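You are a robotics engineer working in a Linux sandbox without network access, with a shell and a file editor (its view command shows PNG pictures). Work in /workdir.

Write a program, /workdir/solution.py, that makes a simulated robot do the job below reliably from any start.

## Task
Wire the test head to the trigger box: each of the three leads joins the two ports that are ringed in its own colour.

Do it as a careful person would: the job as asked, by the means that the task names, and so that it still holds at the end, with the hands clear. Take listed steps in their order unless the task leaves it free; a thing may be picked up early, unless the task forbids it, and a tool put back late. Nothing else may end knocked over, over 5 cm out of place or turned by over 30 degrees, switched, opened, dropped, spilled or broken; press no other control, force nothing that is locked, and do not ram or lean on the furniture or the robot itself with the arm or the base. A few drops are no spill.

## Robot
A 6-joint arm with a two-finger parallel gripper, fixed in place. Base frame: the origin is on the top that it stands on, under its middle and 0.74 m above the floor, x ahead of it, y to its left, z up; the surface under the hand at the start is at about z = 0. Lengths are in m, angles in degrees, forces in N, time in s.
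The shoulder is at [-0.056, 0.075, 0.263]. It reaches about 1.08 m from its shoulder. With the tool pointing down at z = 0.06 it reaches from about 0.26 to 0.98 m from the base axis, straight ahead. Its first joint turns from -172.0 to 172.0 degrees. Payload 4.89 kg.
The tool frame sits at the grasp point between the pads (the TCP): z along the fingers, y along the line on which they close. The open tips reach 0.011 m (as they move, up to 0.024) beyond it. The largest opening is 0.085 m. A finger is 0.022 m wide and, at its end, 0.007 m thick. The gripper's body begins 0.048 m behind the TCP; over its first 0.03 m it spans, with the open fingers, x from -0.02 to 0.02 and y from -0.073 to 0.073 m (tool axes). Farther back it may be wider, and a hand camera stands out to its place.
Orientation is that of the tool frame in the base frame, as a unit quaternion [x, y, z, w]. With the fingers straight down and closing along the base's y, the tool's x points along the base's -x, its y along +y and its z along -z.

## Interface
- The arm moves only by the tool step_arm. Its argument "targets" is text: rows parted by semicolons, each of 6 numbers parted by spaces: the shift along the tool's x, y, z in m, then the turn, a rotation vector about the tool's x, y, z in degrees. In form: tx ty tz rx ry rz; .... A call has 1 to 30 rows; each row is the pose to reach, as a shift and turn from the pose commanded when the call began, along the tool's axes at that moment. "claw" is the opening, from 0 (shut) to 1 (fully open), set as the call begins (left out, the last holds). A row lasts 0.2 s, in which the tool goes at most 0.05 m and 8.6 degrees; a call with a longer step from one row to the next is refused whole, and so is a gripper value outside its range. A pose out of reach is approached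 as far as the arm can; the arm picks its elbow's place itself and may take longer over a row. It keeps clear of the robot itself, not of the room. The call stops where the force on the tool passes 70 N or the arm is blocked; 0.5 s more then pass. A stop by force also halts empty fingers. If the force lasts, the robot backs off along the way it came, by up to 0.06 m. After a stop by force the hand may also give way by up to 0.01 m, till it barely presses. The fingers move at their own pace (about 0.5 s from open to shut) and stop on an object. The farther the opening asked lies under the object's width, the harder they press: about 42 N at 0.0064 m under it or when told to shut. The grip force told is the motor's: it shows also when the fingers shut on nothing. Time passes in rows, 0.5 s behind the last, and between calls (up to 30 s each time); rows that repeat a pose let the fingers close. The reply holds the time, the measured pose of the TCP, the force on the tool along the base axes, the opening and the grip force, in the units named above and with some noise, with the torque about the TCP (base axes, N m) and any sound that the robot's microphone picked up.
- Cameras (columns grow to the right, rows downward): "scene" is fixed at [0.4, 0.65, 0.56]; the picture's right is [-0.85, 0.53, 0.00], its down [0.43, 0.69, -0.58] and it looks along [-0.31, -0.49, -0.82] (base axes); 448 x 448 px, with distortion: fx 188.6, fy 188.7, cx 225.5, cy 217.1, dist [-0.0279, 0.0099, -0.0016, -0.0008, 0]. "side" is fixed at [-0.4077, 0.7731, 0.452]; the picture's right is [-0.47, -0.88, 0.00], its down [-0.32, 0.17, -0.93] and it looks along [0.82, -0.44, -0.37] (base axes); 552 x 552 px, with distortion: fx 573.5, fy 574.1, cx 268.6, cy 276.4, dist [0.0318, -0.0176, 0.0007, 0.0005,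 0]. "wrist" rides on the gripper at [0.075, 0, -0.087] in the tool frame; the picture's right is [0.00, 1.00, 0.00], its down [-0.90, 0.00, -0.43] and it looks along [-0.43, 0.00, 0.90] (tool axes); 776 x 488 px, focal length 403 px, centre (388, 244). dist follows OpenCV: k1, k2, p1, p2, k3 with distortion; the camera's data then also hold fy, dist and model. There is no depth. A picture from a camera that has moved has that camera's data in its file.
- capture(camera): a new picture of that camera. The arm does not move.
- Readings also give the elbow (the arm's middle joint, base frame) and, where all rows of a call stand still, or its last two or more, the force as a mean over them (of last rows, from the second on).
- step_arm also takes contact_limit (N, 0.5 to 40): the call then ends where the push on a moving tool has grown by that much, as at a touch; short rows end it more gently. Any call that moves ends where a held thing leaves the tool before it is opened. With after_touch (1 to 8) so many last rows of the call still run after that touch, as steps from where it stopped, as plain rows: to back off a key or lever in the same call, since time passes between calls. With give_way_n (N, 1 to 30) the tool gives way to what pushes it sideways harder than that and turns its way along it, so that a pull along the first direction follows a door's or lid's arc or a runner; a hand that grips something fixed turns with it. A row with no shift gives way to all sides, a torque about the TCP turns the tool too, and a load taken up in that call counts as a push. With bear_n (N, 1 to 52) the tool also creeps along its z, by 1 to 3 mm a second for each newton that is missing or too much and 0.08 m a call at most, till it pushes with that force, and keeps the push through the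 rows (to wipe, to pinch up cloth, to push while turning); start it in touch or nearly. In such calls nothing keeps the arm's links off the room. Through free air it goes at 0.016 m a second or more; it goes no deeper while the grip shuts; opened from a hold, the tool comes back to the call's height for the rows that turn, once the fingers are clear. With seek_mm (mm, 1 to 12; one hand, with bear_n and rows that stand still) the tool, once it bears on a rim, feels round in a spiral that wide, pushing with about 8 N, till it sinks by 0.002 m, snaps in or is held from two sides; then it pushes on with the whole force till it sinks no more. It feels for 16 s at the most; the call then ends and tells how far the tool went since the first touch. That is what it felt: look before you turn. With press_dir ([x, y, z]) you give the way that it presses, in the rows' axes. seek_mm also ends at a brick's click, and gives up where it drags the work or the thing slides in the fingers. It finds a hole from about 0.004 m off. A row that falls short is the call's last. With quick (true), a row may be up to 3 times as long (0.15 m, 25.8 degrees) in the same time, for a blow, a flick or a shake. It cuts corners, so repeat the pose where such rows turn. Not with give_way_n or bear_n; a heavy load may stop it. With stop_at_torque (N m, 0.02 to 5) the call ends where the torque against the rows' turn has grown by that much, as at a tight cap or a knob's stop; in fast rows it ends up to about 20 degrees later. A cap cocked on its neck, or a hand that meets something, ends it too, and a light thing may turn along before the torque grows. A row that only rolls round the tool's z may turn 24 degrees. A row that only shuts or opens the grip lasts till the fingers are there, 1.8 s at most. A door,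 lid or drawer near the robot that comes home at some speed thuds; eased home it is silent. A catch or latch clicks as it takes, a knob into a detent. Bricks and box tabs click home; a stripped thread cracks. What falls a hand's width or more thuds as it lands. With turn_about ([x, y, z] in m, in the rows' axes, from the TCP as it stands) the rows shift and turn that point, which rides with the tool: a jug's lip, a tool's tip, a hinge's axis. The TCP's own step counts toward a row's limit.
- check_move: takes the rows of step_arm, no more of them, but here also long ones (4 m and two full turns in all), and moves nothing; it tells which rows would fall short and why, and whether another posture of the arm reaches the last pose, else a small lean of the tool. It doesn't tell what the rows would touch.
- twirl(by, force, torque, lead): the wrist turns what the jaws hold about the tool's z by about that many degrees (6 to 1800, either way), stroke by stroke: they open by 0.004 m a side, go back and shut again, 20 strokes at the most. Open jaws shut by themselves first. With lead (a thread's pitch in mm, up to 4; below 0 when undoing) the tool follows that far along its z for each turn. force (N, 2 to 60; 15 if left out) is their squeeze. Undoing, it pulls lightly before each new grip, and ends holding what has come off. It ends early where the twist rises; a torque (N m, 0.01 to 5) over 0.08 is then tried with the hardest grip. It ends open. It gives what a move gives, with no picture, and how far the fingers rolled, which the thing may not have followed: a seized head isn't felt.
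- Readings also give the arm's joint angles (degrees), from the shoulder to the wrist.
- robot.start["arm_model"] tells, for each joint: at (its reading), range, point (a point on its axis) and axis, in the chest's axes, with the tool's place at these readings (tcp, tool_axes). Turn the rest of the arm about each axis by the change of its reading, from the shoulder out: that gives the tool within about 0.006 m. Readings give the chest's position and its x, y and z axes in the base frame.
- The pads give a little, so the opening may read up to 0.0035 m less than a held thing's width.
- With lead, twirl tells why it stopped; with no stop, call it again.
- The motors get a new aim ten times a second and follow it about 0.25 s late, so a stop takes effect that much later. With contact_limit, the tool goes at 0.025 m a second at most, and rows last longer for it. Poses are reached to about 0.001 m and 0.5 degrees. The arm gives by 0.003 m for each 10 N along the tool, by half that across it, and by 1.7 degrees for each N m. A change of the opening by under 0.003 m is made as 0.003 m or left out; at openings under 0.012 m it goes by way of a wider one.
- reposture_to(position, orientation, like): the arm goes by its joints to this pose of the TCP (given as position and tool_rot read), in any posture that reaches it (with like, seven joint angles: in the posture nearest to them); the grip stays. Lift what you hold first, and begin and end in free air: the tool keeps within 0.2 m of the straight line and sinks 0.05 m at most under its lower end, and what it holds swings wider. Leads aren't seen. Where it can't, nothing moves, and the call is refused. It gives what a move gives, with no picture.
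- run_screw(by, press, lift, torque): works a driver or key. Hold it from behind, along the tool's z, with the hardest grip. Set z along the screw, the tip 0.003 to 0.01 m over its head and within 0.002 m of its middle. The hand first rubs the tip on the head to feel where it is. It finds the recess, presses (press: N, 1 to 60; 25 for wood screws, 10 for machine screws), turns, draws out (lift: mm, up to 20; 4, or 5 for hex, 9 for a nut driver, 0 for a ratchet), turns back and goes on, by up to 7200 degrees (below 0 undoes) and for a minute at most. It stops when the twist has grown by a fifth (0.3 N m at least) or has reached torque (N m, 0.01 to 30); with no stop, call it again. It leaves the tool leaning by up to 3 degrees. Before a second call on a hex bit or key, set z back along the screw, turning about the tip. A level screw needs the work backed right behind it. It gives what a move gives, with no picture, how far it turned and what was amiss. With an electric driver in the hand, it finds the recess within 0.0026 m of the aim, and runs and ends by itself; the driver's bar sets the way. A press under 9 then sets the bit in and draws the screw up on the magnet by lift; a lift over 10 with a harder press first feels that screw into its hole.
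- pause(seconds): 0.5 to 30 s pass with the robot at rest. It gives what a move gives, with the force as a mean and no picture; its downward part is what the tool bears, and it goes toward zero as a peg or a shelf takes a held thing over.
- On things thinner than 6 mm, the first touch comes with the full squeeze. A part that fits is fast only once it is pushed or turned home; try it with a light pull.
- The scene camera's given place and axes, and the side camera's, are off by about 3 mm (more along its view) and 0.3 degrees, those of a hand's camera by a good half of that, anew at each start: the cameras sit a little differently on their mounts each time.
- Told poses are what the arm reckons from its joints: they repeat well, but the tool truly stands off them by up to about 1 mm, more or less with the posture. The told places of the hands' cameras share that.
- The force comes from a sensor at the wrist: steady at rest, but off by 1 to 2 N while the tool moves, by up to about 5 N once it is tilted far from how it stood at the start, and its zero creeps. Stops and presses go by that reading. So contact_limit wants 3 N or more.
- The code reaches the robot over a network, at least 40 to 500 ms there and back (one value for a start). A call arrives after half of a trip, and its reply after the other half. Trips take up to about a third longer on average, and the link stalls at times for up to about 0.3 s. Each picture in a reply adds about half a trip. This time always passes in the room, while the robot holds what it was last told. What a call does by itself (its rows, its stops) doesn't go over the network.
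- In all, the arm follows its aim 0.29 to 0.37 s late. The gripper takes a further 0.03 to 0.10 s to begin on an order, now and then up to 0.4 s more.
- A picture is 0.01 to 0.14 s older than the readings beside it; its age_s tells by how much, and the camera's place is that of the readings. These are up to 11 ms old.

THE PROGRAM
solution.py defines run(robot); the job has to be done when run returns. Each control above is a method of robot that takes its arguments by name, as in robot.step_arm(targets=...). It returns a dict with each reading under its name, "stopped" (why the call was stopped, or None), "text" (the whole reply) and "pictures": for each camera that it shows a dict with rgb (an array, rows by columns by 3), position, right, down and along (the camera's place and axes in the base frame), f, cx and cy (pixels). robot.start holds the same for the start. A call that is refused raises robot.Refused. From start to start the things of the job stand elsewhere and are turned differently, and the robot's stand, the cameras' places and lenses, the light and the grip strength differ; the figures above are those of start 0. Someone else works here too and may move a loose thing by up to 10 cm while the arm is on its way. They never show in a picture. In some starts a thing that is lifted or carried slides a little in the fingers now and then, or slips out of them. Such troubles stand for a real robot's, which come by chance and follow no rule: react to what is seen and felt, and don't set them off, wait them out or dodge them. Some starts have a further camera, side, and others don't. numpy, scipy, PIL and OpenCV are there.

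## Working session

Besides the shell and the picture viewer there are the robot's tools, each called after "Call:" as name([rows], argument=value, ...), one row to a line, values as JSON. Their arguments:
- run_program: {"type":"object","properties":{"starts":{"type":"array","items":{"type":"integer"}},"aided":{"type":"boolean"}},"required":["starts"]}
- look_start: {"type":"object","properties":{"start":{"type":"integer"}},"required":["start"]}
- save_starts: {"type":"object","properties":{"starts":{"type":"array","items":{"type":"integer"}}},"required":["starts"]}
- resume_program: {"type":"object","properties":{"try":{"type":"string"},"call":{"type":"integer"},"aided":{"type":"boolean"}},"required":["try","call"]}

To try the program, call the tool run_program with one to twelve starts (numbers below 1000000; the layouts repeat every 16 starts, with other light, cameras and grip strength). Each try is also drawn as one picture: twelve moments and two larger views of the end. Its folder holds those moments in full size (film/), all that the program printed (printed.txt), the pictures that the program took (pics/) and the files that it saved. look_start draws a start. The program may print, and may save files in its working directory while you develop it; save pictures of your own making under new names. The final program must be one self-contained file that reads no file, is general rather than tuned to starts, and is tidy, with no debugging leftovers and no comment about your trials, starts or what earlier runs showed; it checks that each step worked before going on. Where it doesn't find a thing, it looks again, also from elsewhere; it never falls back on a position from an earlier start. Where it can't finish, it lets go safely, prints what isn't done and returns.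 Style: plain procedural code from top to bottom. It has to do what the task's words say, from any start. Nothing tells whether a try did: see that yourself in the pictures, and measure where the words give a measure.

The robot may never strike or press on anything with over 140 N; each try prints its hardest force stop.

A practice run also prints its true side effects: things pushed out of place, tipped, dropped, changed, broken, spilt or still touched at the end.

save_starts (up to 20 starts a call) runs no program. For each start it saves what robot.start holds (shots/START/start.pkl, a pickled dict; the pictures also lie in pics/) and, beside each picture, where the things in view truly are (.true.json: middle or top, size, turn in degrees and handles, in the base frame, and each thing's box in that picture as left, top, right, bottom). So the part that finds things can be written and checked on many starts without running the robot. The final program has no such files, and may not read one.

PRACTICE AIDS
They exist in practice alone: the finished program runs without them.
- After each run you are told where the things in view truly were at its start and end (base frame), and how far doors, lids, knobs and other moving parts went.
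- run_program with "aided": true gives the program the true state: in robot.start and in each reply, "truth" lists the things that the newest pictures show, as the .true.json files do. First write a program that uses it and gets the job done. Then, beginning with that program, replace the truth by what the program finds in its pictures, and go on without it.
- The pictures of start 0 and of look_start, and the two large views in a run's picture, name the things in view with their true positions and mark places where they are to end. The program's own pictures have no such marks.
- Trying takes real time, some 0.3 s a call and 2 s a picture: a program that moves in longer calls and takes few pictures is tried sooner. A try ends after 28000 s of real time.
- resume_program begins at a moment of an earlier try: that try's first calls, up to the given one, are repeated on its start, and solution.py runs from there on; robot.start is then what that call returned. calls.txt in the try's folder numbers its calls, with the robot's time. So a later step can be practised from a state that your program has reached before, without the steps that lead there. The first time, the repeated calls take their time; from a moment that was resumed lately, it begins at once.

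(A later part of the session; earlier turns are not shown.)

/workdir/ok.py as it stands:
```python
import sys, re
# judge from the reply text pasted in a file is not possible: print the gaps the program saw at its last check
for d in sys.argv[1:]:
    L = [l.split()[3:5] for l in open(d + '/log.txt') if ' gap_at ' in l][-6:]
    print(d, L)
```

```bash
cd /workdir && cat src/g_plug.py src/dev_log.py odd.sh
```

```text
# ---------------------------------------------------------------- plugging in

def carry(arm, grip, port, ports, place):
    """Bring the held plug to a place, nose toward its port, over any plugs that stand between.

    It is first drawn off the bench and away from the ports.
    """
    middle = held_plug(arm, grip).middle
    (ahead, _), ends, _ = before(port, np.array([middle, place]))
    lanes = [before(port, other.middle)[1] for other in ports if other.filled]
    crossing = any(ends.min() - 0.025 < lane < ends.max() + 0.025 for lane in lanes)
    clear = arm.aim - max(0.065 - ahead, 0) * direction(port.facing) + max(0.018 - middle[2], 0) * UP
    axes = hand_axes(port.facing, grip.lean)
    goal = place - axes @ grip.offset
    over = goal + (port.middle[2] + 0.03 * crossing - place[2]) * UP
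    return (ease_to(arm, clear) and ease_to(arm, np.r_[clear[:2], over[2]]) and ease_to(arm, over, axes)
            and (over[2] - goal[2] < 0.001 or ease_to(arm, goal)))


def short_of_seat(arm, grip, port):
    """How far the held plug has still to go, if it hasn't slid in the fingers."""
    return before(port, held_plug(arm, grip).middle)[0] - SEAT


def has_room(port, grip, tilt=0.0):
    """Whether the hand, tilted by that much, stays off the housing with the plug in its seat."""
    axes = hand_axes(port.facing, grip.lean + tilt)
    return clearance(seat_of(port) - axes @ grip.offset, axes, [port]) > -0.004


def enter_port(arm, grip, port):
    """Put the held plug's nose into the port, feeling for it if it meets the rim."""
    move(arm, *pose_before(port, grip, -0.003), speed=0.012, contact_limit=TOUCH_FORCE)
    if LOOSE_GAP < short_of_seat(arm, grip, port) < NOSE_LENGTH + 0.006:
        way = [float(value) for value in direction(port.facing) @ arm.aim_axes]
        send(arm, [np.zeros(6)] * 2, bear_n=SEEK_FORCE, seek_mm=5, press_dir=way)
    return holds_plug(arm) and short_of_seat(arm, grip, port) < LOOSE_GAP


def nudge(arm, position, axes):
    """Command a pose close by, which the arm needn't reach if it bears on something."""
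    row = row_to(arm, position, axes)
    run_rows(arm, [row / 2, row, row])


def press_home(arm, grip, port):
    """Press on the held plug, harder step by step; tilt it if it jams. True once it snaps in."""
    ahead = direction(port.facing)
    nose = held_plug(arm, grip).middle + (BODY_LENGTH + NOSE_LENGTH) / 2 * ahead

    def is_over():
        return 'snap' in arm.heard or short_of_seat(arm, grip, port) < -0.006

    for tilt in PRESS_TILTS:
        if is_over() or not has_room(port, grip, tilt):
            continue
        axes = hand_axes(port.facing, grip.lean + tilt)
        nudge(arm, nose + axes @ arm.axes.T @ (arm.position - nose), axes)
        for step in PRESS_STEPS:
            nudge(arm, arm.aim + step * ahead, axes)
            if is_over() or -ahead @ arm.reply['wrist_force'] > PRESS_FORCE:
                break
        strain = (arm.aim - arm.position) @ ahead
        nudge(arm, arm.aim - strain * ahead, axes)
    return 'snap' in arm.heard


def gap_at(view, port):
    """How far the plug in a port stands short of its seat; None if the port has no plug."""
    hide_ring(view, port)
    guess = make_plug(port.colour, seat_of(port) - 0.002 * direction(port.facing), port.facing)
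    seen = fit_plug(view, guess, (0.008, 0.001, 0.0002, 2, 0.5))
    gap = before(port, seen.middle)[0] - SEAT
    return gap if plug_match(view, seen) > 0.7 and gap < LOOSE_GAP else None


def free_spot(port, ports, others):
    """A place on the bench near the port, away from other plugs and the cords of those plugged in."""
    spots = patch_of(on_bench(port.middle), port.facing, (-0.15, -0.075), (-0.06, 0.061), 0.01)
    spots = spots.reshape(-1, 3)
    room = [np.full(len(spots), 0.05)]
    room += [np.linalg.norm(spots - other.middle, axis=1) - 0.015 for other in others]
    room += [abs(before(other, spots)[1]) for other in ports if other.filled]
    return spots[np.argmax(np.min(room, axis=0) - 0.1 * np.linalg.norm(spots - port.middle, axis=1))]


def lay_down(arm, grip, port, ports, spot):
    """Put the held plug on the bench: on that spot, or else as near to it as its lead allows."""
    carry(arm, grip, port, ports, spot + 0.015 * UP)
    feel_way_to(arm, arm.aim - (held_plug(arm, grip).middle[2] - spot[2] - 0.001) * UP)


def plug_in(arm, plug, port, ports, spot):
    """One try at bringing a plug from the bench home in its port. False if it couldn't be taken.

    A plug that is held badly, or that doesn't go in, is laid on the spot for the next try.
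    """
    grip = take(arm, plug, port, ports)
    taken, in_port = bool(grip) and holds_plug(arm), False
    standoff = seat_of(port) - STANDOFF * direction(port.facing)
    if (taken and has_room(port, grip) and carry(arm, grip, port, ports, standoff)
            and check_grip(arm, grip, port) and has_room(port, grip) and enter_port(arm, grip, port)):
        port.filled = press_home(arm, grip, port)
        in_port = port.filled or gap_at(look(arm), port) is not None
    if taken and not in_port and arm.reply['opening'] > CORD_RADIUS:
        lay_down(arm, grip, port, ports, spot)
    let_go(arm)
    if in_port and not port.filled:
        check_unit(arm, ports, port.side)
    return taken


def push_from_behind(arm, port, gap, ports):
    """Take a plug that stands loose in its port by the cone, and press on its shoulders."""
    plug = make_plug(port.colour, seat_of(port) - gap * direction(port.facing), port.facing)
    grip = plan_grip(arm, plug, BY_CONE, port, ports)
    if grip and come_down_to(arm, *grasp_pose(plug, grip, grip.depth)):
        set_opening(arm, 0.0)
        arm.heard = ''
        port.filled = press_home(arm, grip, port)
        let_go(arm)


def check_unit(arm, ports, side):
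    """Look down on one unit, push home the plugs that stand loose, and note which are home."""
    row = [port for port in ports if port.side == side]
    middle = np.mean([seat_of(port) for port in row], axis=0)
    for pushes_left in (2, 1, 0):
        view = look_at(arm, middle, row[0].facing, height=0.17, slant=15)
        loose = []
        for port in row:
            gap = gap_at(view, port)
            port.filled = gap is not None and gap < (HEARD_HOME_GAP if port.filled else SEEN_HOME_GAP)
            if gap is not None and not port.filled:
                loose.append((port, gap))
        if not loose or not pushes_left:
            return
        for port, gap in loose:
            push_from_behind(arm, port, gap, ports)


def wire_up(arm, ports):
    """Plug in until a look at the ports shows all six plugs home, or no try is left."""
    just_checked = False
    while True:
        plugs = survey(arm, ports)
        pairs = pair_up(plugs, ports)
        as_expected = len(plugs) == sum(not port.filled for port in ports) and 'pop' not in arm.heard
        if pairs and (as_expected or just_checked):
            plug, port = choose(pairs)
            port.tries += 1
            arm.heard = ''
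            if port.misses == 2:
                tow(arm, plug, port, ports)
                port.misses = 0
            else:
                spot = free_spot(port, ports, [other for other in plugs if other is not plug])
                port.misses = 0 if plug_in(arm, plug, port, ports, spot) else port.misses + 1
            just_checked = False
        elif just_checked:
            return
        else:
            check_unit(arm, ports, 0)
            check_unit(arm, ports, 1)
            just_checked = True


def run(robot):
    arm = start_arm(robot)
    ports = None
    try:
        ports = find_ports(arm)
        if ports:
            wire_up(arm, ports)
    except robot.Refused as refusal:
        print(f'Stopped, since a move was refused: {refusal}')
        let_go(arm)
    rise(arm, 0.2)
    if not ports:
        print('Not done: the six ports were not found, and no lead is plugged in.')
    for port in ports or []:
        if not port.filled:
            print(f'Not done: the {port.colour} lead is not home in the {UNITS[port.side]}.')


# ======================= development logging (not part of the final program)
import time as _time
np.set_printoptions(precision=1, suppress=True, linewidth=200)
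_S = SimpleNamespace(truth=[], n=0, t=0, t0=_time.time(), pic=0, trace=[], open=None)
_run = run

def _true(p):
    c = [t for t in _S.truth if t['name'] == p.colour + ' plug']
    if not c: return ''
    t = min(c, key=lambda t: np.linalg.norm(t['centre'] - p.middle))
    ty = t['yaw'] + 90
    tm = np.array(t['centre']) + direction(ty) * (0.001 if p.colour == 'red' else -0.0005)
    return f" | err {(p.middle - tm) @ level_axes(ty) * 1000} yaw {wrap(p.yaw - ty):.1f} tilt {t.get('tilt')}"

def _show(x):
    if isinstance(x, SimpleNamespace) and hasattr(x, 'pitch'):
        return f'<{x.colour} {x.middle * 1000} {x.yaw:.0f}{_true(x)}>'
    if isinstance(x, SimpleNamespace) and hasattr(x, 'side'): return f'[{x.colour}{x.side}]'
    if isinstance(x, SimpleNamespace) and hasattr(x, 'offset'):
        return f'grip(lean {x.lean} offset {x.offset * 1000} depth {x.depth})'
    if isinstance(x, (list, tuple)): return ' '.join(_show(y) for y in x)
    if isinstance(x, np.ndarray): return str(x * 1000)
    return str(x)

def _log(*a):
    with open('log.txt', 'a') as f: print(f'#{_S.n} t={_S.t:.0f}', *a, file=f)

def _wrap(name, after=None):
    f = globals()[name]
    def g(*a, **k):
        r = f(*a, **k)
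        _log(name, after(r, *a) if after else _show(r))
        return r
    globals()[name] = g

for _n in ('choose', 'find_again', 'way_in', 'take', 'push_neighbour_off', 'carry', 'lay_down', 'check_grip', 'push_from_behind', 'tow'): _wrap(_n)
_wrap('survey', lambda r, *a: ' '.join(f'{p.colour[0]}{p.middle[:2] * 1000}{p.yaw:.0f},{p.match:.2f}' + '/' * bool(p.under) + ''.join(sorted({c[0] for c, _ in p.under})) for p in r))
_wrap('find_ports', lambda r, arm: f'{arm.camera_error * 1000} ' + ' '.join(f'{p.middle * 1000}' for p in r or []))
def _off(r, arm, grip, port):
    rot = Rotation.from_matrix(arm.axes @ hand_axes(port.facing, grip.lean).T).as_rotvec(degrees=True) @ level_axes(port.facing)
    return f"{r} off {(held_plug(arm, grip).middle - seat_of(port)) @ level_axes(port.facing) * 1000} rot {rot} F {arm.reply['wrist_force']}"
_wrap('enter_port', _off)
_ph = press_home
def press_home(arm, grip, port):
    _S.trace = []
    r = _ph(arm, grip, port)
    ahead = direction(port.facing)
    _log('press_home', _off(r, arm, grip, port), ' '.join(f"{(np.array(q['position']) - arm.position) @ ahead * 1000:.1f}/{-ahead @ q['wrist_force']:.0f}{q.get('heard', '')[:1]}" for q in _S.trace if 'position' in q))
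    return r
_wrap('gap_at', lambda r, view, port: f'{port.colour}{port.side} {None if r is None else round(r * 1000, 1)}')
_fit = fit_plug
def fit_plug(view, plug, doubts):
    seen = _fit(view, plug, doubts)
    if doubts[0] == 0.006:
        _log('in hand', (seen.middle - plug.middle) @ level_axes(plug.yaw) * 1000, f'pitch {seen.pitch - plug.pitch:.1f} match {plug_match(view, seen):.2f} pic {_S.pic}', 'open', _S.open, 'expected', _true(plug))
    return seen

def run(robot):
    class Spy:
        start = robot.start
        Refused = robot.Refused
        def __getattr__(self, name):
            def call(**k):
                r = getattr(robot, name)(**k)
                _S.n += 1
                _S.trace.append({k: v for k, v in r.items() if k != 'pictures'})
                _S.t = r.get('t', _S.t)
                if 'opening' in r: _S.open = (r['opening'], r['finger_force'])
                if name == 'capture': _S.pic += 1; _S.truth = r.get('truth') or []
                if name != 'capture' and (r.get('stopped') or r.get('heard', 'snap') != 'snap' or 'short' in r['text'] or 'bear_n' in k):
                    skip = ('t:', 'tool_rot', 'joint', 'elbow', 'chest', 'moment', 'mean force', 'finger_force')
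                    _log('   ', name, ' | '.join(l for l in r['text'].split('\n') if not l.startswith(skip)).split('; the commanded')[0].replace('the force on the tool changed by as much as was asked', 'touch').replace('the tool went since the first touch', 'went').replace('it sank and bears again, or is held from two sides', 'sank')[:330])
                return r
            return call
    _run(Spy())
    _log('end')
#!/bin/sh
for d in "$@"; do echo "== $d $(tail -1 $d/log.txt) $(cat $d/printed.txt | head -3)"
grep -E "None$|False|heard|lay_down|tow|push_|limit|blocked|left the|slip|roll" $d/log.txt | grep -v "way_in None" | cut -c1-210
grep "in hand" $d/log.txt | sed 's/[][]/ /g' | awk '{ if ($5>2.5||$5<-2.5||$7>2.5||$7<-2.5||$9>7||$9<-7) print }' | cut -c1-120
done
```

Call:
run_program(starts=[221,218,212,209,210,222,208,211,213,214,215,216])

```text
start 221: the program ran to its end; ended at 274 s after 189 calls; force stops 0; side effects: none; picture: runs/028_start221/film.png
truly, at the start (base frame, m): red lead middle [0.215, 0.547, 0.003]; red plug middle [0.405, 0.71, 0.008], turned -104.0 degrees; red plug middle [0.304, 0.313, 0.008], turned -104.0 degrees; green lead middle [0.246, 0.414, 0.005]; green plug middle [0.377, 0.576, 0.008], turned -89.0 degrees; green plug middle [0.38, 0.26, 0.008], turned -89.0 degrees; yellow lead middle [0.244, 0.442, 0.003]; yellow plug middle [0.275, 0.582, 0.008], turned -63.0 degrees; yellow plug middle [0.375, 0.384, 0.008], turned -63.0 degrees; grating plate middle [0.353, 0.155, 0.009], turned -90.0 degrees; lens plate middle [0.278, 0.155, 0.009], turned -90.0 degrees; cracked filter middle [0.203, 0.155, 0.009], turned -90.0 degrees
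truly, at the end (base frame, m): red lead middle [0.274, 0.477, 0.016]; red plug middle [0.432, 0.615, 0.05], turned -90.0 degrees; red plug middle [0.433, 0.315, 0.049], turned -90.0 degrees; green lead middle [0.298, 0.558, 0.021]; green plug middle [0.434, 0.695, 0.05], turned -90.0 degrees; green plug middle [0.434, 0.425, 0.05], turned -90.0 degrees; yellow lead middle [0.337, 0.453, 0.031]; yellow plug middle [0.434, 0.535, 0.05], turned -90.0 degrees; yellow plug middle [0.434, 0.37, 0.05], turned -90.0 degrees; grating plate middle [0.353, 0.155, 0.009], turned -90.0 degrees; lens plate middle [0.278, 0.155, 0.009], turned -90.0 degrees; projector leaflet middle [0.517, 0.015, 0.133], turned -90.0 degrees; cracked filter middle [0.203, 0.155, 0.009], turned -90.0 degrees; rod thumb nut middle [0.353, 0.045, 0.008], turned 90.0 degrees; rod thumb nut middle [0.353, -0.015, 0.008], turned 90.0 degrees

start 218: the program ran to its end; ended at 313 s after 193 calls; force stops 0; side effects: none; picture: runs/028_start218/film.png
truly, at the start (base frame, m): red lead middle [0.196, 0.594, 0.003]; red plug middle [0.369, 0.776, 0.008], turned -99.0 degrees; red plug middle [0.308, 0.37, 0.008], turned -99.0 degrees; green lead middle [0.265, 0.55, 0.003]; green plug middle [0.373, 0.713, 0.008], turned -88.0 degrees; green plug middle [0.394, 0.398, 0.008], turned -87.0 degrees; yellow lead middle [0.236, 0.561, 0.007]; yellow plug middle [0.339, 0.663, 0.008], turned -95.0 degrees; yellow plug middle [0.313, 0.442, 0.008], turned -95.0 degrees; grating plate middle [0.353, 0.205, 0.009], turned -90.0 degrees; projector leaflet middle [0.517, 0.065, 0.133], turned -90.0 degrees; lens plate middle [0.278, 0.205, 0.009], turned -90.0 degrees; rod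 thumb nut middle [0.353, 0.095, 0.008], turned 90.0 degrees; cracked filter middle [0.203, 0.205, 0.009], turned -90.0 degrees
truly, at the end (base frame, m): red lead middle [0.274, 0.522, 0.016]; red plug middle [0.432, 0.665, 0.049], turned -90.0 degrees; red plug middle [0.432, 0.365, 0.049], turned -90.0 degrees; green lead middle [0.311, 0.607, 0.02]; green plug middle [0.434, 0.745, 0.049], turned -90.0 degrees; green plug middle [0.434, 0.475, 0.05], turned -89.0 degrees; yellow lead middle [0.337, 0.504, 0.029]; yellow plug middle [0.434, 0.585, 0.05], turned -90.0 degrees; yellow plug middle [0.434, 0.42, 0.05], turned -91.0 degrees; grating plate middle [0.353, 0.205, 0.009], turned -90.0 degrees; lens plate middle [0.278, 0.205, 0.009], turned -90.0 degrees; projector leaflet middle [0.517, 0.065, 0.133], turned -90.0 degrees; cracked filter middle [0.203, 0.205, 0.009], turned -90.0 degrees; rod thumb nut middle [0.353, 0.095, 0.008], turned 90.0 degrees; rod thumb nut middle [0.353, 0.035, 0.008], turned 90.0 degrees

start 212: the program ran to its end; ended at 400 s after 225 calls; force stops 0; side effects: none; picture: runs/028_start212/film.png
truly, at the start (base frame, m): red lead middle [0.198, 0.526, 0.005]; red plug middle [0.363, 0.712, 0.008], turned -96.0 degrees; red plug middle [0.323, 0.31, 0.008], turned -94.0 degrees; green lead middle [0.171, 0.407, 0.003]; green plug middle [0.32, 0.538, 0.008], turned -102.0 degrees; green plug middle [0.256, 0.228, 0.008], turned -101.0 degrees; yellow lead middle [0.256, 0.338, 0.003]; yellow plug middle [0.273, 0.48, 0.008], turned -58.0 degrees; yellow plug middle [0.392, 0.292, 0.008], turned -58.0 degrees; grating plate middle [0.353, 0.155, 0.009], turned -90.0 degrees; projector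 leaflet middle [0.517, 0.015, 0.133], turned -90.0 degrees; lens plate middle [0.278, 0.155, 0.009], turned -90.0 degrees; rod thumb nut middle [0.353, 0.045, 0.008], turned 90.0 degrees
truly, at the end (base frame, m): red lead middle [0.295, 0.515, 0.021]; red plug middle [0.431, 0.616, 0.049], turned -92.0 degrees; red plug middle [0.431, 0.316, 0.05], turned -93.0 degrees; green lead middle [0.307, 0.567, 0.022]; green plug middle [0.434, 0.695, 0.05], turned -90.0 degrees; green plug middle [0.434, 0.425, 0.05], turned -90.0 degrees; yellow lead middle [0.338, 0.443, 0.032]; yellow plug middle [0.433, 0.535, 0.05], turned -90.0 degrees; yellow plug middle [0.434, 0.369, 0.05], turned -88.0 degrees; grating plate middle [0.353, 0.155, 0.009], turned -90.0 degrees; lens plate middle [0.278, 0.155, 0.009], turned -90.0 degrees; projector leaflet middle [0.517, 0.015, 0.133], turned -90.0 degrees; cracked filter middle [0.203, 0.155, 0.009], turned -90.0 degrees; rod thumb nut middle [0.353, 0.045, 0.008], turned 90.0 degrees; rod thumb nut middle [0.353, -0.015, 0.008], turned 90.0 degrees

start 209: the program ran to its end; ended at 460 s after 312 calls; force stops 0; side effects: none; picture: runs/028_start209/film.png
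truly, at the start (base frame, m): red lead middle [0.698, -0.194, 0.004]; red plug middle [0.903, -0.335, 0.008], turned -180.0 degrees; red plug middle [0.5, -0.344, 0.008], turned -177.0 degrees; green lead middle [0.573, -0.197, 0.004]; green plug middle [0.738, -0.305, 0.008], turned -176.0 degrees; green plug middle [0.425, -0.326, 0.008], turned -177.0 degrees; yellow lead middle [0.713, -0.257, 0.003]; yellow plug middle [0.818, -0.354, 0.008], turned 176.0 degrees; yellow plug middle [0.597, -0.341, 0.008], turned 176.0 degrees; grating plate middle [0.355, -0.353, 0.009], turned 180.0 degrees; lens plate middle [0.355, -0.278, 0.009], turned 180.0 degrees; projector leaflet middle [0.215, -0.517, 0.133], turned 180.0 degrees; cracked filter middle [0.355, -0.203, 0.009], turned 180.0 degrees; rod thumb nut middle [0.245, -0.353, 0.008], turned 0.0 degrees; rod thumb nut middle [0.185, -0.353, 0.008], turned 0.0 degrees
truly, at the end (base frame, m): red lead middle [0.694, -0.296, 0.018]; red plug middle [0.816, -0.432, 0.051], turned 176.0 degrees; red plug middle [0.515, -0.433, 0.05], turned 179.0 degrees; green lead middle [0.752, -0.309, 0.023]; green plug middle [0.894, -0.434, 0.05], turned -178.0 degrees; green plug middle [0.625, -0.434, 0.05], turned 180.0 degrees; yellow lead middle [0.653, -0.337, 0.03]; yellow plug middle [0.735, -0.434, 0.05], turned 180.0 degrees; yellow plug middle [0.57, -0.434, 0.05], turned -180.0 degrees; grating plate middle [0.355, -0.353, 0.009], turned 180.0 degrees; lens plate middle [0.355, -0.278, 0.009], turned 180.0 degrees; projector leaflet middle [0.215, -0.517, 0.133], turned 180.0 degrees; cracked filter middle [0.355, -0.203, 0.009], turned 180.0 degrees; rod thumb nut middle [0.245, -0.353, 0.008], turned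 0.0 degrees; rod thumb nut middle [0.185, -0.353, 0.008], turned 0.0 degrees

start 210: the program ran to its end; ended at 298 s after 190 calls; force stops 0; side effects: none; picture: runs/028_start210/film.png
truly, at the start (base frame, m): red lead middle [0.16, 0.481, 0.003]; red plug middle [0.293, 0.693, 0.008], turned -87.0 degrees; red plug middle [0.314, 0.284, 0.008], turned -87.0 degrees; green lead middle [0.228, 0.475, 0.003]; green plug middle [0.347, 0.633, 0.008], turned -90.0 degrees; green plug middle [0.348, 0.317, 0.008], turned -90.0 degrees; yellow lead middle [0.283, 0.588, 0.005]; yellow plug middle [0.402, 0.672, 0.008], turned -103.0 degrees; yellow plug middle [0.351, 0.456, 0.008], turned -103.0 degrees; projector leaflet middle [0.517, 0.065, 0.133], turned -90.0 degrees; grating plate middle [0.353, 0.205, 0.009], turned -90.0 degrees; lens plate middle [0.278, 0.205, 0.009], turned -90.0 degrees; rod thumb nut middle [0.353, 0.095, 0.008], turned 90.0 degrees; rod thumb nut middle [0.353, 0.035, 0.008], turned 90.0 degrees; cracked filter middle [0.203, 0.205, 0.009], turned -90.0 degrees
truly, at the end (base frame, m): red lead middle [0.28, 0.533, 0.016]; red plug middle [0.433, 0.665, 0.05], turned -90.0 degrees; red plug middle [0.433, 0.365, 0.049], turned -90.0 degrees; green lead middle [0.311, 0.605, 0.021]; green plug middle [0.435, 0.745, 0.05], turned -90.0 degrees; green plug middle [0.434, 0.474, 0.05], turned -88.0 degrees; yellow lead middle [0.333, 0.505, 0.027]; yellow plug middle [0.434, 0.585, 0.05], turned -90.0 degrees; yellow plug middle [0.434, 0.42, 0.05], turned -90.0 degrees; grating plate middle [0.353, 0.205, 0.009], turned -90.0 degrees; lens plate middle [0.278, 0.205, 0.009], turned -90.0 degrees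; projector leaflet middle [0.517, 0.065, 0.133], turned -90.0 degrees; cracked filter middle [0.203, 0.205, 0.009], turned -90.0 degrees; rod thumb nut middle [0.353, 0.095, 0.008], turned 90.0 degrees; rod thumb nut middle [0.353, 0.035, 0.008], turned 90.0 degrees

start 222: the program ran to its end; ended at 308 s after 220 calls; force stops 0; side effects: none; picture: runs/028_start222/film.png
truly, at the start (base frame, m): red lead middle [0.689, -0.19, 0.004]; red plug middle [0.878, -0.28, 0.008], turned 170.0 degrees; red plug middle [0.498, -0.371, 0.008], turned -173.0 degrees; green lead middle [0.638, -0.169, 0.004]; green plug middle [0.769, -0.301, 0.008], turned 167.0 degrees; green plug middle [0.463, -0.272, 0.008], turned 171.0 degrees; yellow lead middle [0.714, -0.237, 0.003]; yellow plug middle [0.825, -0.329, 0.008], turned 180.0 degrees; yellow plug middle [0.603, -0.326, 0.008], turned -180.0 degrees
truly, at the end (base frame, m): red lead middle [0.68, -0.294, 0.016]; red plug middle [0.815, -0.432, 0.049], turned 179.0 degrees; red plug middle [0.515, -0.432, 0.049], turned -180.0 degrees; green lead middle [0.753, -0.308, 0.022]; green plug middle [0.895, -0.434, 0.05], turned -180.0 degrees; green plug middle [0.625, -0.434, 0.05], turned -180.0 degrees; yellow lead middle [0.652, -0.337, 0.031]; yellow plug middle [0.735, -0.434, 0.05], turned -180.0 degrees; yellow plug middle [0.57, -0.434, 0.05], turned -180.0 degrees; grating plate middle [0.355, -0.353, 0.009], turned 180.0 degrees; lens plate middle [0.355, -0.278, 0.009], turned 180.0 degrees; projector leaflet middle [0.215, -0.517, 0.133], turned 180.0 degrees; cracked filter middle [0.355, -0.203, 0.009], turned 180.0 degrees; rod thumb nut middle [0.245, -0.353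, 0.008], turned 0.0 degrees; rod thumb nut middle [0.185, -0.353, 0.008], turned 0.0 degrees

start 208: the program ran to its end; ended at 283 s after 200 calls; force stops 0; side effects: none; picture: runs/028_start208/film.png
truly, at the start (base frame, m): red lead middle [0.172, 0.489, 0.003]; red plug middle [0.302, 0.702, 0.008], turned -86.0 degrees; red plug middle [0.328, 0.293, 0.008], turned -89.0 degrees; green lead middle [0.168, 0.471, 0.006]; green plug middle [0.243, 0.656, 0.008], turned -74.0 degrees; green plug middle [0.323, 0.35, 0.008], turned -75.0 degrees; yellow lead middle [0.224, 0.544, 0.003]; yellow plug middle [0.338, 0.634, 0.008], turned -103.0 degrees; yellow plug middle [0.288, 0.418, 0.008], turned -103.0 degrees; projector leaflet middle [0.467, 0.015, 0.133], turned -90.0 degrees; grating plate middle [0.303, 0.155, 0.009], turned -90.0 degrees; rod thumb nut middle [0.303, 0.045, 0.008], turned 90.0 degrees; lens plate middle [0.228, 0.155, 0.009], turned -90.0 degrees; rod thumb nut middle [0.303, -0.015, 0.008], turned 90.0 degrees; cracked filter middle [0.153, 0.155, 0.009], turned -90.0 degrees
truly, at the end (base frame, m): red lead middle [0.224, 0.473, 0.016]; red plug middle [0.383, 0.615, 0.05], turned -90.0 degrees; red plug middle [0.382, 0.315, 0.049], turned -90.0 degrees; green lead middle [0.261, 0.558, 0.021]; green plug middle [0.384, 0.695, 0.05], turned -90.0 degrees; green plug middle [0.384, 0.425, 0.05], turned -90.0 degrees; yellow lead middle [0.286, 0.451, 0.029]; yellow plug middle [0.384, 0.535, 0.05], turned -90.0 degrees; yellow plug middle [0.383, 0.37, 0.05], turned -90.0 degrees; grating plate middle [0.303, 0.155, 0.009], turned -90.0 degrees; lens plate middle [0.228, 0.155, 0.009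], turned -90.0 degrees; projector leaflet middle [0.467, 0.015, 0.133], turned -90.0 degrees; cracked filter middle [0.153, 0.155, 0.009], turned -90.0 degrees; rod thumb nut middle [0.303, 0.045, 0.008], turned 90.0 degrees; rod thumb nut middle [0.303, -0.015, 0.008], turned 90.0 degrees

start 211: the program ran to its end; ended at 316 s after 189 calls; force stops 0; side effects: none; picture: runs/028_start211/film.png
truly, at the start (base frame, m): red lead middle [0.142, 0.585, 0.003]; red plug middle [0.321, 0.76, 0.008], turned -100.0 degrees; red plug middle [0.247, 0.357, 0.008], turned -100.0 degrees; green lead middle [0.218, 0.532, 0.003]; green plug middle [0.321, 0.701, 0.008], turned -84.0 degrees; green plug middle [0.352, 0.387, 0.008], turned -84.0 degrees; yellow lead middle [0.245, 0.462, 0.004]; yellow plug middle [0.328, 0.556, 0.008], turned -87.0 degrees; yellow plug middle [0.34, 0.334, 0.008], turned -87.0 degrees; projector leaflet middle [0.467, 0.065, 0.133], turned -90.0 degrees; grating plate middle [0.303, 0.205, 0.009], turned -90.0 degrees
truly, at the end (base frame, m): red lead middle [0.223, 0.526, 0.016]; red plug middle [0.381, 0.665, 0.049], turned -91.0 degrees; red plug middle [0.382, 0.365, 0.049], turned -90.0 degrees; green lead middle [0.26, 0.61, 0.022]; green plug middle [0.384, 0.745, 0.05], turned -90.0 degrees; green plug middle [0.384, 0.475, 0.05], turned -90.0 degrees; yellow lead middle [0.29, 0.531, 0.028]; yellow plug middle [0.384, 0.585, 0.05], turned -90.0 degrees; yellow plug middle [0.383, 0.42, 0.049], turned -91.0 degrees; grating plate middle [0.303, 0.205, 0.009], turned -90.0 degrees; lens plate middle [0.228, 0.205, 0.009], turned -90.0 degrees; projector leaflet middle [0.467, 0.065, 0.133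], turned -90.0 degrees; cracked filter middle [0.153, 0.205, 0.009], turned -90.0 degrees; rod thumb nut middle [0.303, 0.095, 0.008], turned 90.0 degrees; rod thumb nut middle [0.303, 0.035, 0.008], turned 90.0 degrees

start 213: the program ran to its end; ended at 328 s after 193 calls; force stops 0; side effects: none; picture: runs/028_start213/film.png
truly, at the start (base frame, m): red lead middle [0.167, 0.555, 0.004]; red plug middle [0.287, 0.751, 0.008], turned -93.0 degrees; red plug middle [0.333, 0.345, 0.008], turned -92.0 degrees; green lead middle [0.143, 0.479, 0.004]; green plug middle [0.301, 0.598, 0.008], turned -106.0 degrees; green plug middle [0.214, 0.294, 0.008], turned -106.0 degrees; yellow lead middle [0.221, 0.598, 0.003]; yellow plug middle [0.348, 0.668, 0.008], turned -111.0 degrees; yellow plug middle [0.265, 0.462, 0.008], turned -112.0 degrees; grating plate middle [0.303, 0.205, 0.009], turned -90.0 degrees; lens plate middle [0.228, 0.205, 0.009], turned -90.0 degrees; cracked filter middle [0.153, 0.205, 0.009], turned -90.0 degrees
truly, at the end (base frame, m): red lead middle [0.244, 0.527, 0.018]; red plug middle [0.383, 0.665, 0.05], turned -90.0 degrees; red plug middle [0.381, 0.365, 0.05], turned -90.0 degrees; green lead middle [0.257, 0.603, 0.021]; green plug middle [0.384, 0.744, 0.05], turned -88.0 degrees; green plug middle [0.384, 0.475, 0.05], turned -90.0 degrees; yellow lead middle [0.288, 0.505, 0.03]; yellow plug middle [0.384, 0.585, 0.05], turned -91.0 degrees; yellow plug middle [0.384, 0.42, 0.05], turned -90.0 degrees; grating plate middle [0.303, 0.205, 0.009], turned -90.0 degrees; lens plate middle [0.228, 0.205, 0.009], turned -90.0 degrees; projector leaflet middle [0.467, 0.065, 0.133], turned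 -90.0 degrees; cracked filter middle [0.153, 0.205, 0.009], turned -90.0 degrees; rod thumb nut middle [0.303, 0.095, 0.008], turned 90.0 degrees; rod thumb nut middle [0.303, 0.035, 0.008], turned 90.0 degrees

start 214: the program ran to its end; ended at 308 s after 195 calls; force stops 0; side effects: none; picture: runs/028_start214/film.png
truly, at the start (base frame, m): red lead middle [0.671, -0.183, 0.003]; red plug middle [0.888, -0.308, 0.008], turned -175.0 degrees; red plug middle [0.48, -0.345, 0.008], turned -175.0 degrees; green lead middle [0.694, -0.27, 0.003]; green plug middle [0.856, -0.384, 0.008], turned -178.0 degrees; green plug middle [0.54, -0.394, 0.008], turned -178.0 degrees; yellow lead middle [0.686, -0.274, 0.003]; yellow plug middle [0.798, -0.363, 0.008], turned -179.0 degrees; yellow plug middle [0.576, -0.365, 0.008], turned -179.0 degrees; cracked filter middle [0.355, -0.203, 0.009], turned 180.0 degrees; lens plate middle [0.355, -0.278, 0.009], turned 180.0 degrees; grating plate middle [0.355, -0.353, 0.009], turned 180.0 degrees; rod thumb nut middle [0.245, -0.353, 0.008], turned 0.0 degrees
truly, at the end (base frame, m): red lead middle [0.669, -0.273, 0.015]; red plug middle [0.815, -0.432, 0.049], turned 180.0 degrees; red plug middle [0.515, -0.432, 0.049], turned 180.0 degrees; green lead middle [0.76, -0.311, 0.023]; green plug middle [0.895, -0.434, 0.05], turned 180.0 degrees; green plug middle [0.625, -0.434, 0.05], turned -180.0 degrees; yellow lead middle [0.653, -0.338, 0.031]; yellow plug middle [0.735, -0.434, 0.05], turned 180.0 degrees; yellow plug middle [0.57, -0.434, 0.05], turned -180.0 degrees; grating plate middle [0.355, -0.353, 0.009], turned 180.0 degrees; lens plate middle [0.355, -0.278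, 0.009], turned 180.0 degrees; projector leaflet middle [0.215, -0.517, 0.133], turned 180.0 degrees; cracked filter middle [0.355, -0.203, 0.009], turned 180.0 degrees; rod thumb nut middle [0.245, -0.353, 0.008], turned 0.0 degrees; rod thumb nut middle [0.185, -0.353, 0.008], turned 0.0 degrees

start 215: the program ran to its end; ended at 332 s after 213 calls; force stops 0; side effects: none; picture: runs/028_start215/film.png
truly, at the start (base frame, m): red lead middle [0.221, 0.452, 0.003]; red plug middle [0.369, 0.658, 0.008], turned -91.0 degrees; red plug middle [0.363, 0.248, 0.008], turned -93.0 degrees; green lead middle [0.217, 0.437, 0.007]; green plug middle [0.294, 0.612, 0.008], turned -81.0 degrees; green plug middle [0.373, 0.304, 0.008], turned -80.0 degrees; yellow lead middle [0.231, 0.467, 0.005]; yellow plug middle [0.355, 0.538, 0.008], turned -111.0 degrees; yellow plug middle [0.275, 0.33, 0.008], turned -112.0 degrees
truly, at the end (base frame, m): red lead middle [0.273, 0.423, 0.016]; red plug middle [0.432, 0.565, 0.049], turned -90.0 degrees; red plug middle [0.432, 0.265, 0.049], turned -90.0 degrees; green lead middle [0.325, 0.481, 0.024]; green plug middle [0.434, 0.645, 0.05], turned -88.0 degrees; green plug middle [0.434, 0.375, 0.05], turned -90.0 degrees; yellow lead middle [0.338, 0.411, 0.027]; yellow plug middle [0.434, 0.485, 0.05], turned -90.0 degrees; yellow plug middle [0.434, 0.32, 0.049], turned -90.0 degrees; grating plate middle [0.353, 0.105, 0.009], turned -90.0 degrees; lens plate middle [0.278, 0.105, 0.009], turned -90.0 degrees; projector leaflet middle [0.517, -0.035, 0.133], turned -90.0 degrees; cracked filter middle [0.203, 0.105, 0.009], turned -90.0 degrees; rod thumb nut middle [0.353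, -0.005, 0.008], turned 90.0 degrees; rod thumb nut middle [0.353, -0.065, 0.008], turned 90.0 degrees

start 216: the program ran to its end; ended at 274 s after 190 calls; force stops 0; side effects: none; picture: runs/028_start216/film.png
truly, at the start (base frame, m): red lead middle [0.458, -0.214, 0.003]; red plug middle [0.691, -0.307, 0.008], turned -167.0 degrees; red plug middle [0.292, -0.402, 0.008], turned -167.0 degrees; green lead middle [0.513, -0.272, 0.003]; green plug middle [0.659, -0.406, 0.008], turned 174.0 degrees; green plug middle [0.344, -0.375, 0.008], turned 174.0 degrees; yellow lead middle [0.514, -0.3, 0.003]; yellow plug middle [0.624, -0.392, 0.008], turned 179.0 degrees; yellow plug middle [0.402, -0.389, 0.008], turned 179.0 degrees
truly, at the end (base frame, m): red lead middle [0.463, -0.272, 0.016]; red plug middle [0.615, -0.433, 0.05], turned 180.0 degrees; red plug middle [0.315, -0.431, 0.05], turned 180.0 degrees; green lead middle [0.561, -0.312, 0.023]; green plug middle [0.696, -0.434, 0.05], turned 178.0 degrees; green plug middle [0.425, -0.434, 0.05], turned -180.0 degrees; yellow lead middle [0.453, -0.337, 0.03]; yellow plug middle [0.535, -0.434, 0.05], turned 180.0 degrees; yellow plug middle [0.37, -0.434, 0.05], turned -179.0 degrees; grating plate middle [0.155, -0.353, 0.009], turned 180.0 degrees; lens plate middle [0.155, -0.278, 0.009], turned 180.0 degrees; projector leaflet middle [0.015, -0.517, 0.133], turned 180.0 degrees; cracked filter middle [0.155, -0.203, 0.009], turned 180.0 degrees; rod thumb nut middle [0.045, -0.353, 0.008], turned 0.0 degrees
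```

```bash
cd /workdir && ./odd.sh runs/028_* ; python ok.py runs/028_*
```

```text
== runs/028_start208 #200 t=283 end 
== runs/028_start209 #312 t=460 end 
#141 t=197 press_home False off [ -2.9  -0.2 -15.6] rot [ 0.1 -6.  -0.1] F [2.3, 13.4, -8.1] -2.2/2 -2.1/18 -2.0/24 -1.7/30 -2.6/1 -2.1/3 -1.9/17 -1.7/19 -1.5/24 -1.2/27 -1.1/16 -3.0/14 -0.8/28 0.0/13
#142 t=197 gap_at green0 None
#143 t=199 carry False
#144 t=200 lay_down None
#188 t=270 press_home False off [-7.  -6.2 -0.3] rot [-0.1 -5.7  0.2] F [36.3, 8.3, 0.3] 2.6/2 3.0/13 3.4/16 3.7/21 4.4/24 4.9/27 4.6/-2 5.3/-5 5.5/7 5.6/9 5.7/9 5.6/6 5.2/6 4.8/6 4.1/2 0.1/7 0.3/21 0.5/29 0.0/
#195 t=278 gap_at yellow0 None
#203 t=287     step_arm position: [0.8961, -0.3911, 0.0679] | wrist_force: [0.2, 2.5, 0.4] | opening: 0.0 | stopped in row 3: the held thing left the tool
#215 t=305 push_from_behind None
#219 t=308 gap_at yellow0 None
#51 t=63 in hand  0.2 0.  1.4  pitch -7.6 match 0.96 pic 18 open (0.0161, 30.7) expected 
#167 t=228 in hand   1.8  0.3 -3.3  pitch 10.3 match 0.97 pic 37 open (0.0161, 31.2) expected 
== runs/028_start210 #190 t=298 end 
#46 t=53 in hand   2.4  0.1 -2.8  pitch 2.9 match 0.95 pic 16 open (0.016, 38.1) expected 
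#124 t=180 in hand   3.   0.  -2.7  pitch 3.2 match 0.95 pic 28 open (0.016, 38.0) expected 
== runs/028_start211 #189 t=316 end 
== runs/028_start212 #225 t=400 end 
#130 t=224     step_arm position: [0.2544, 0.28, 0.0845] | wrist_force: [0.0, 0.0, -0.9] | opening: 0.0 | stopped in row 9: the held thing left the tool
#130 t=224 carry False
#181 t=319 in hand   5.1 -0.3 -1.4  pitch 5.2 match 0.97 pic 35 open (0.016, 36.4) expected 
#210 t=373 in hand   3.5 -0.7 -2.2  pitch 0.7 match 0.90 pic 39 open (0.016, 36.3) expected 
== runs/028_start213 #193 t=328 end 
#149 t=246 in hand   2.3 -0.4 -2.8  pitch 1.8 match 0.94 pic 31 open (0.016, 35.8) expected 
== runs/028_start214 #195 t=308 end 
== runs/028_start215 #213 t=332 end 
#42 t=55 check_grip False
#47 t=66 lay_down None
#42 t=55 in hand    3.9  -0.4 -10.5  pitch 0.9 match 0.99 pic 15 open (0.016, 26.6) expected 
#174 t=272 in hand   3.6 -0.2 -1.9  pitch -0.8 match 0.93 pic 35 open (0.016, 26.9) expected 
== runs/028_start216 #190 t=274 end 
== runs/028_start218 #193 t=313 end 
== runs/028_start221 #189 t=274 end 
#124 t=172 in hand   2.6 -0.8 -2.2  pitch -0.2 match 0.93 pic 27 open (0.0159, 28.8) expected 
== runs/028_start222 #220 t=308 end 
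#184 t=259     step_arm position: [0.8173, -0.3239, 0.0668] | wrist_force: [-1.0, 0.0, -0.4] | opening: 0.0 | stopped in row 7: the held thing left the tool
#184 t=259 carry False
runs/028_start208 [['green0', '-0.2'], ['red0', '0.3'], ['yellow0', '1.3'], ['green1', '0.1'], ['yellow1', '0.7'], ['red1', '1.1']]
runs/028_start209 [['green0', '0.7'], ['red0', '0.2'], ['yellow0', '0.2'], ['green1', '0.8'], ['yellow1', '0.1'], ['red1', '0.1']]
runs/028_start210 [['green0', '-0.2'], ['red0', '0.2'], ['yellow0', '1.5'], ['green1', '0.7'], ['yellow1', '0.2'], ['red1', '0.8']]
runs/028_start211 [['green0', '-0.5'], ['red0', '1.1'], ['yellow0', '1.0'], ['green1', '0.5'], ['yellow1', '0.7'], ['red1', '1.2']]
runs/028_start212 [['green0', '0.1'], ['red0', '1.1'], ['yellow0', '0.9'], ['green1', '0.5'], ['yellow1', '0.0'], ['red1', '2.2']]
runs/028_start213 [['green0', '1.0'], ['red0', '-0.0'], ['yellow0', '0.3'], ['green1', '1.1'], ['yellow1', '-0.4'], ['red1', '1.4']]
runs/028_start214 [['green0', '0.3'], ['red0', '0.4'], ['yellow0', '-0.2'], ['green1', '0.4'], ['yellow1', '-0.1'], ['red1', '0.9']]
runs/028_start215 [['green0', '0.6'], ['red0', '1.2'], ['yellow0', '0.2'], ['green1', '0.2'], ['yellow1', '0.1'], ['red1', '0.8']]
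runs/028_start216 [['green0', '-0.1'], ['red0', '-0.1'], ['yellow0', '0.3'], ['green1', '0.1'], ['yellow1', '-0.0'], ['red1', '1.5']]
runs/028_start218 [['green0', '0.2'], ['red0', '0.4'], ['yellow0', '0.9'], ['green1', '0.7'], ['yellow1', '0.3'], ['red1', '1.7']]
runs/028_start221 [['green0', '0.4'], ['red0', '0.3'], ['yellow0', '0.8'], ['green1', '0.6'], ['yellow1', '-0.1'], ['red1', '0.8']]
runs/028_start222 [['green0', '0.1'], ['red0', '0.4'], ['yellow0', '0.9'], ['green1', '1.0'], ['yellow1', '-0.3'], ['red1', '0.8']]
```

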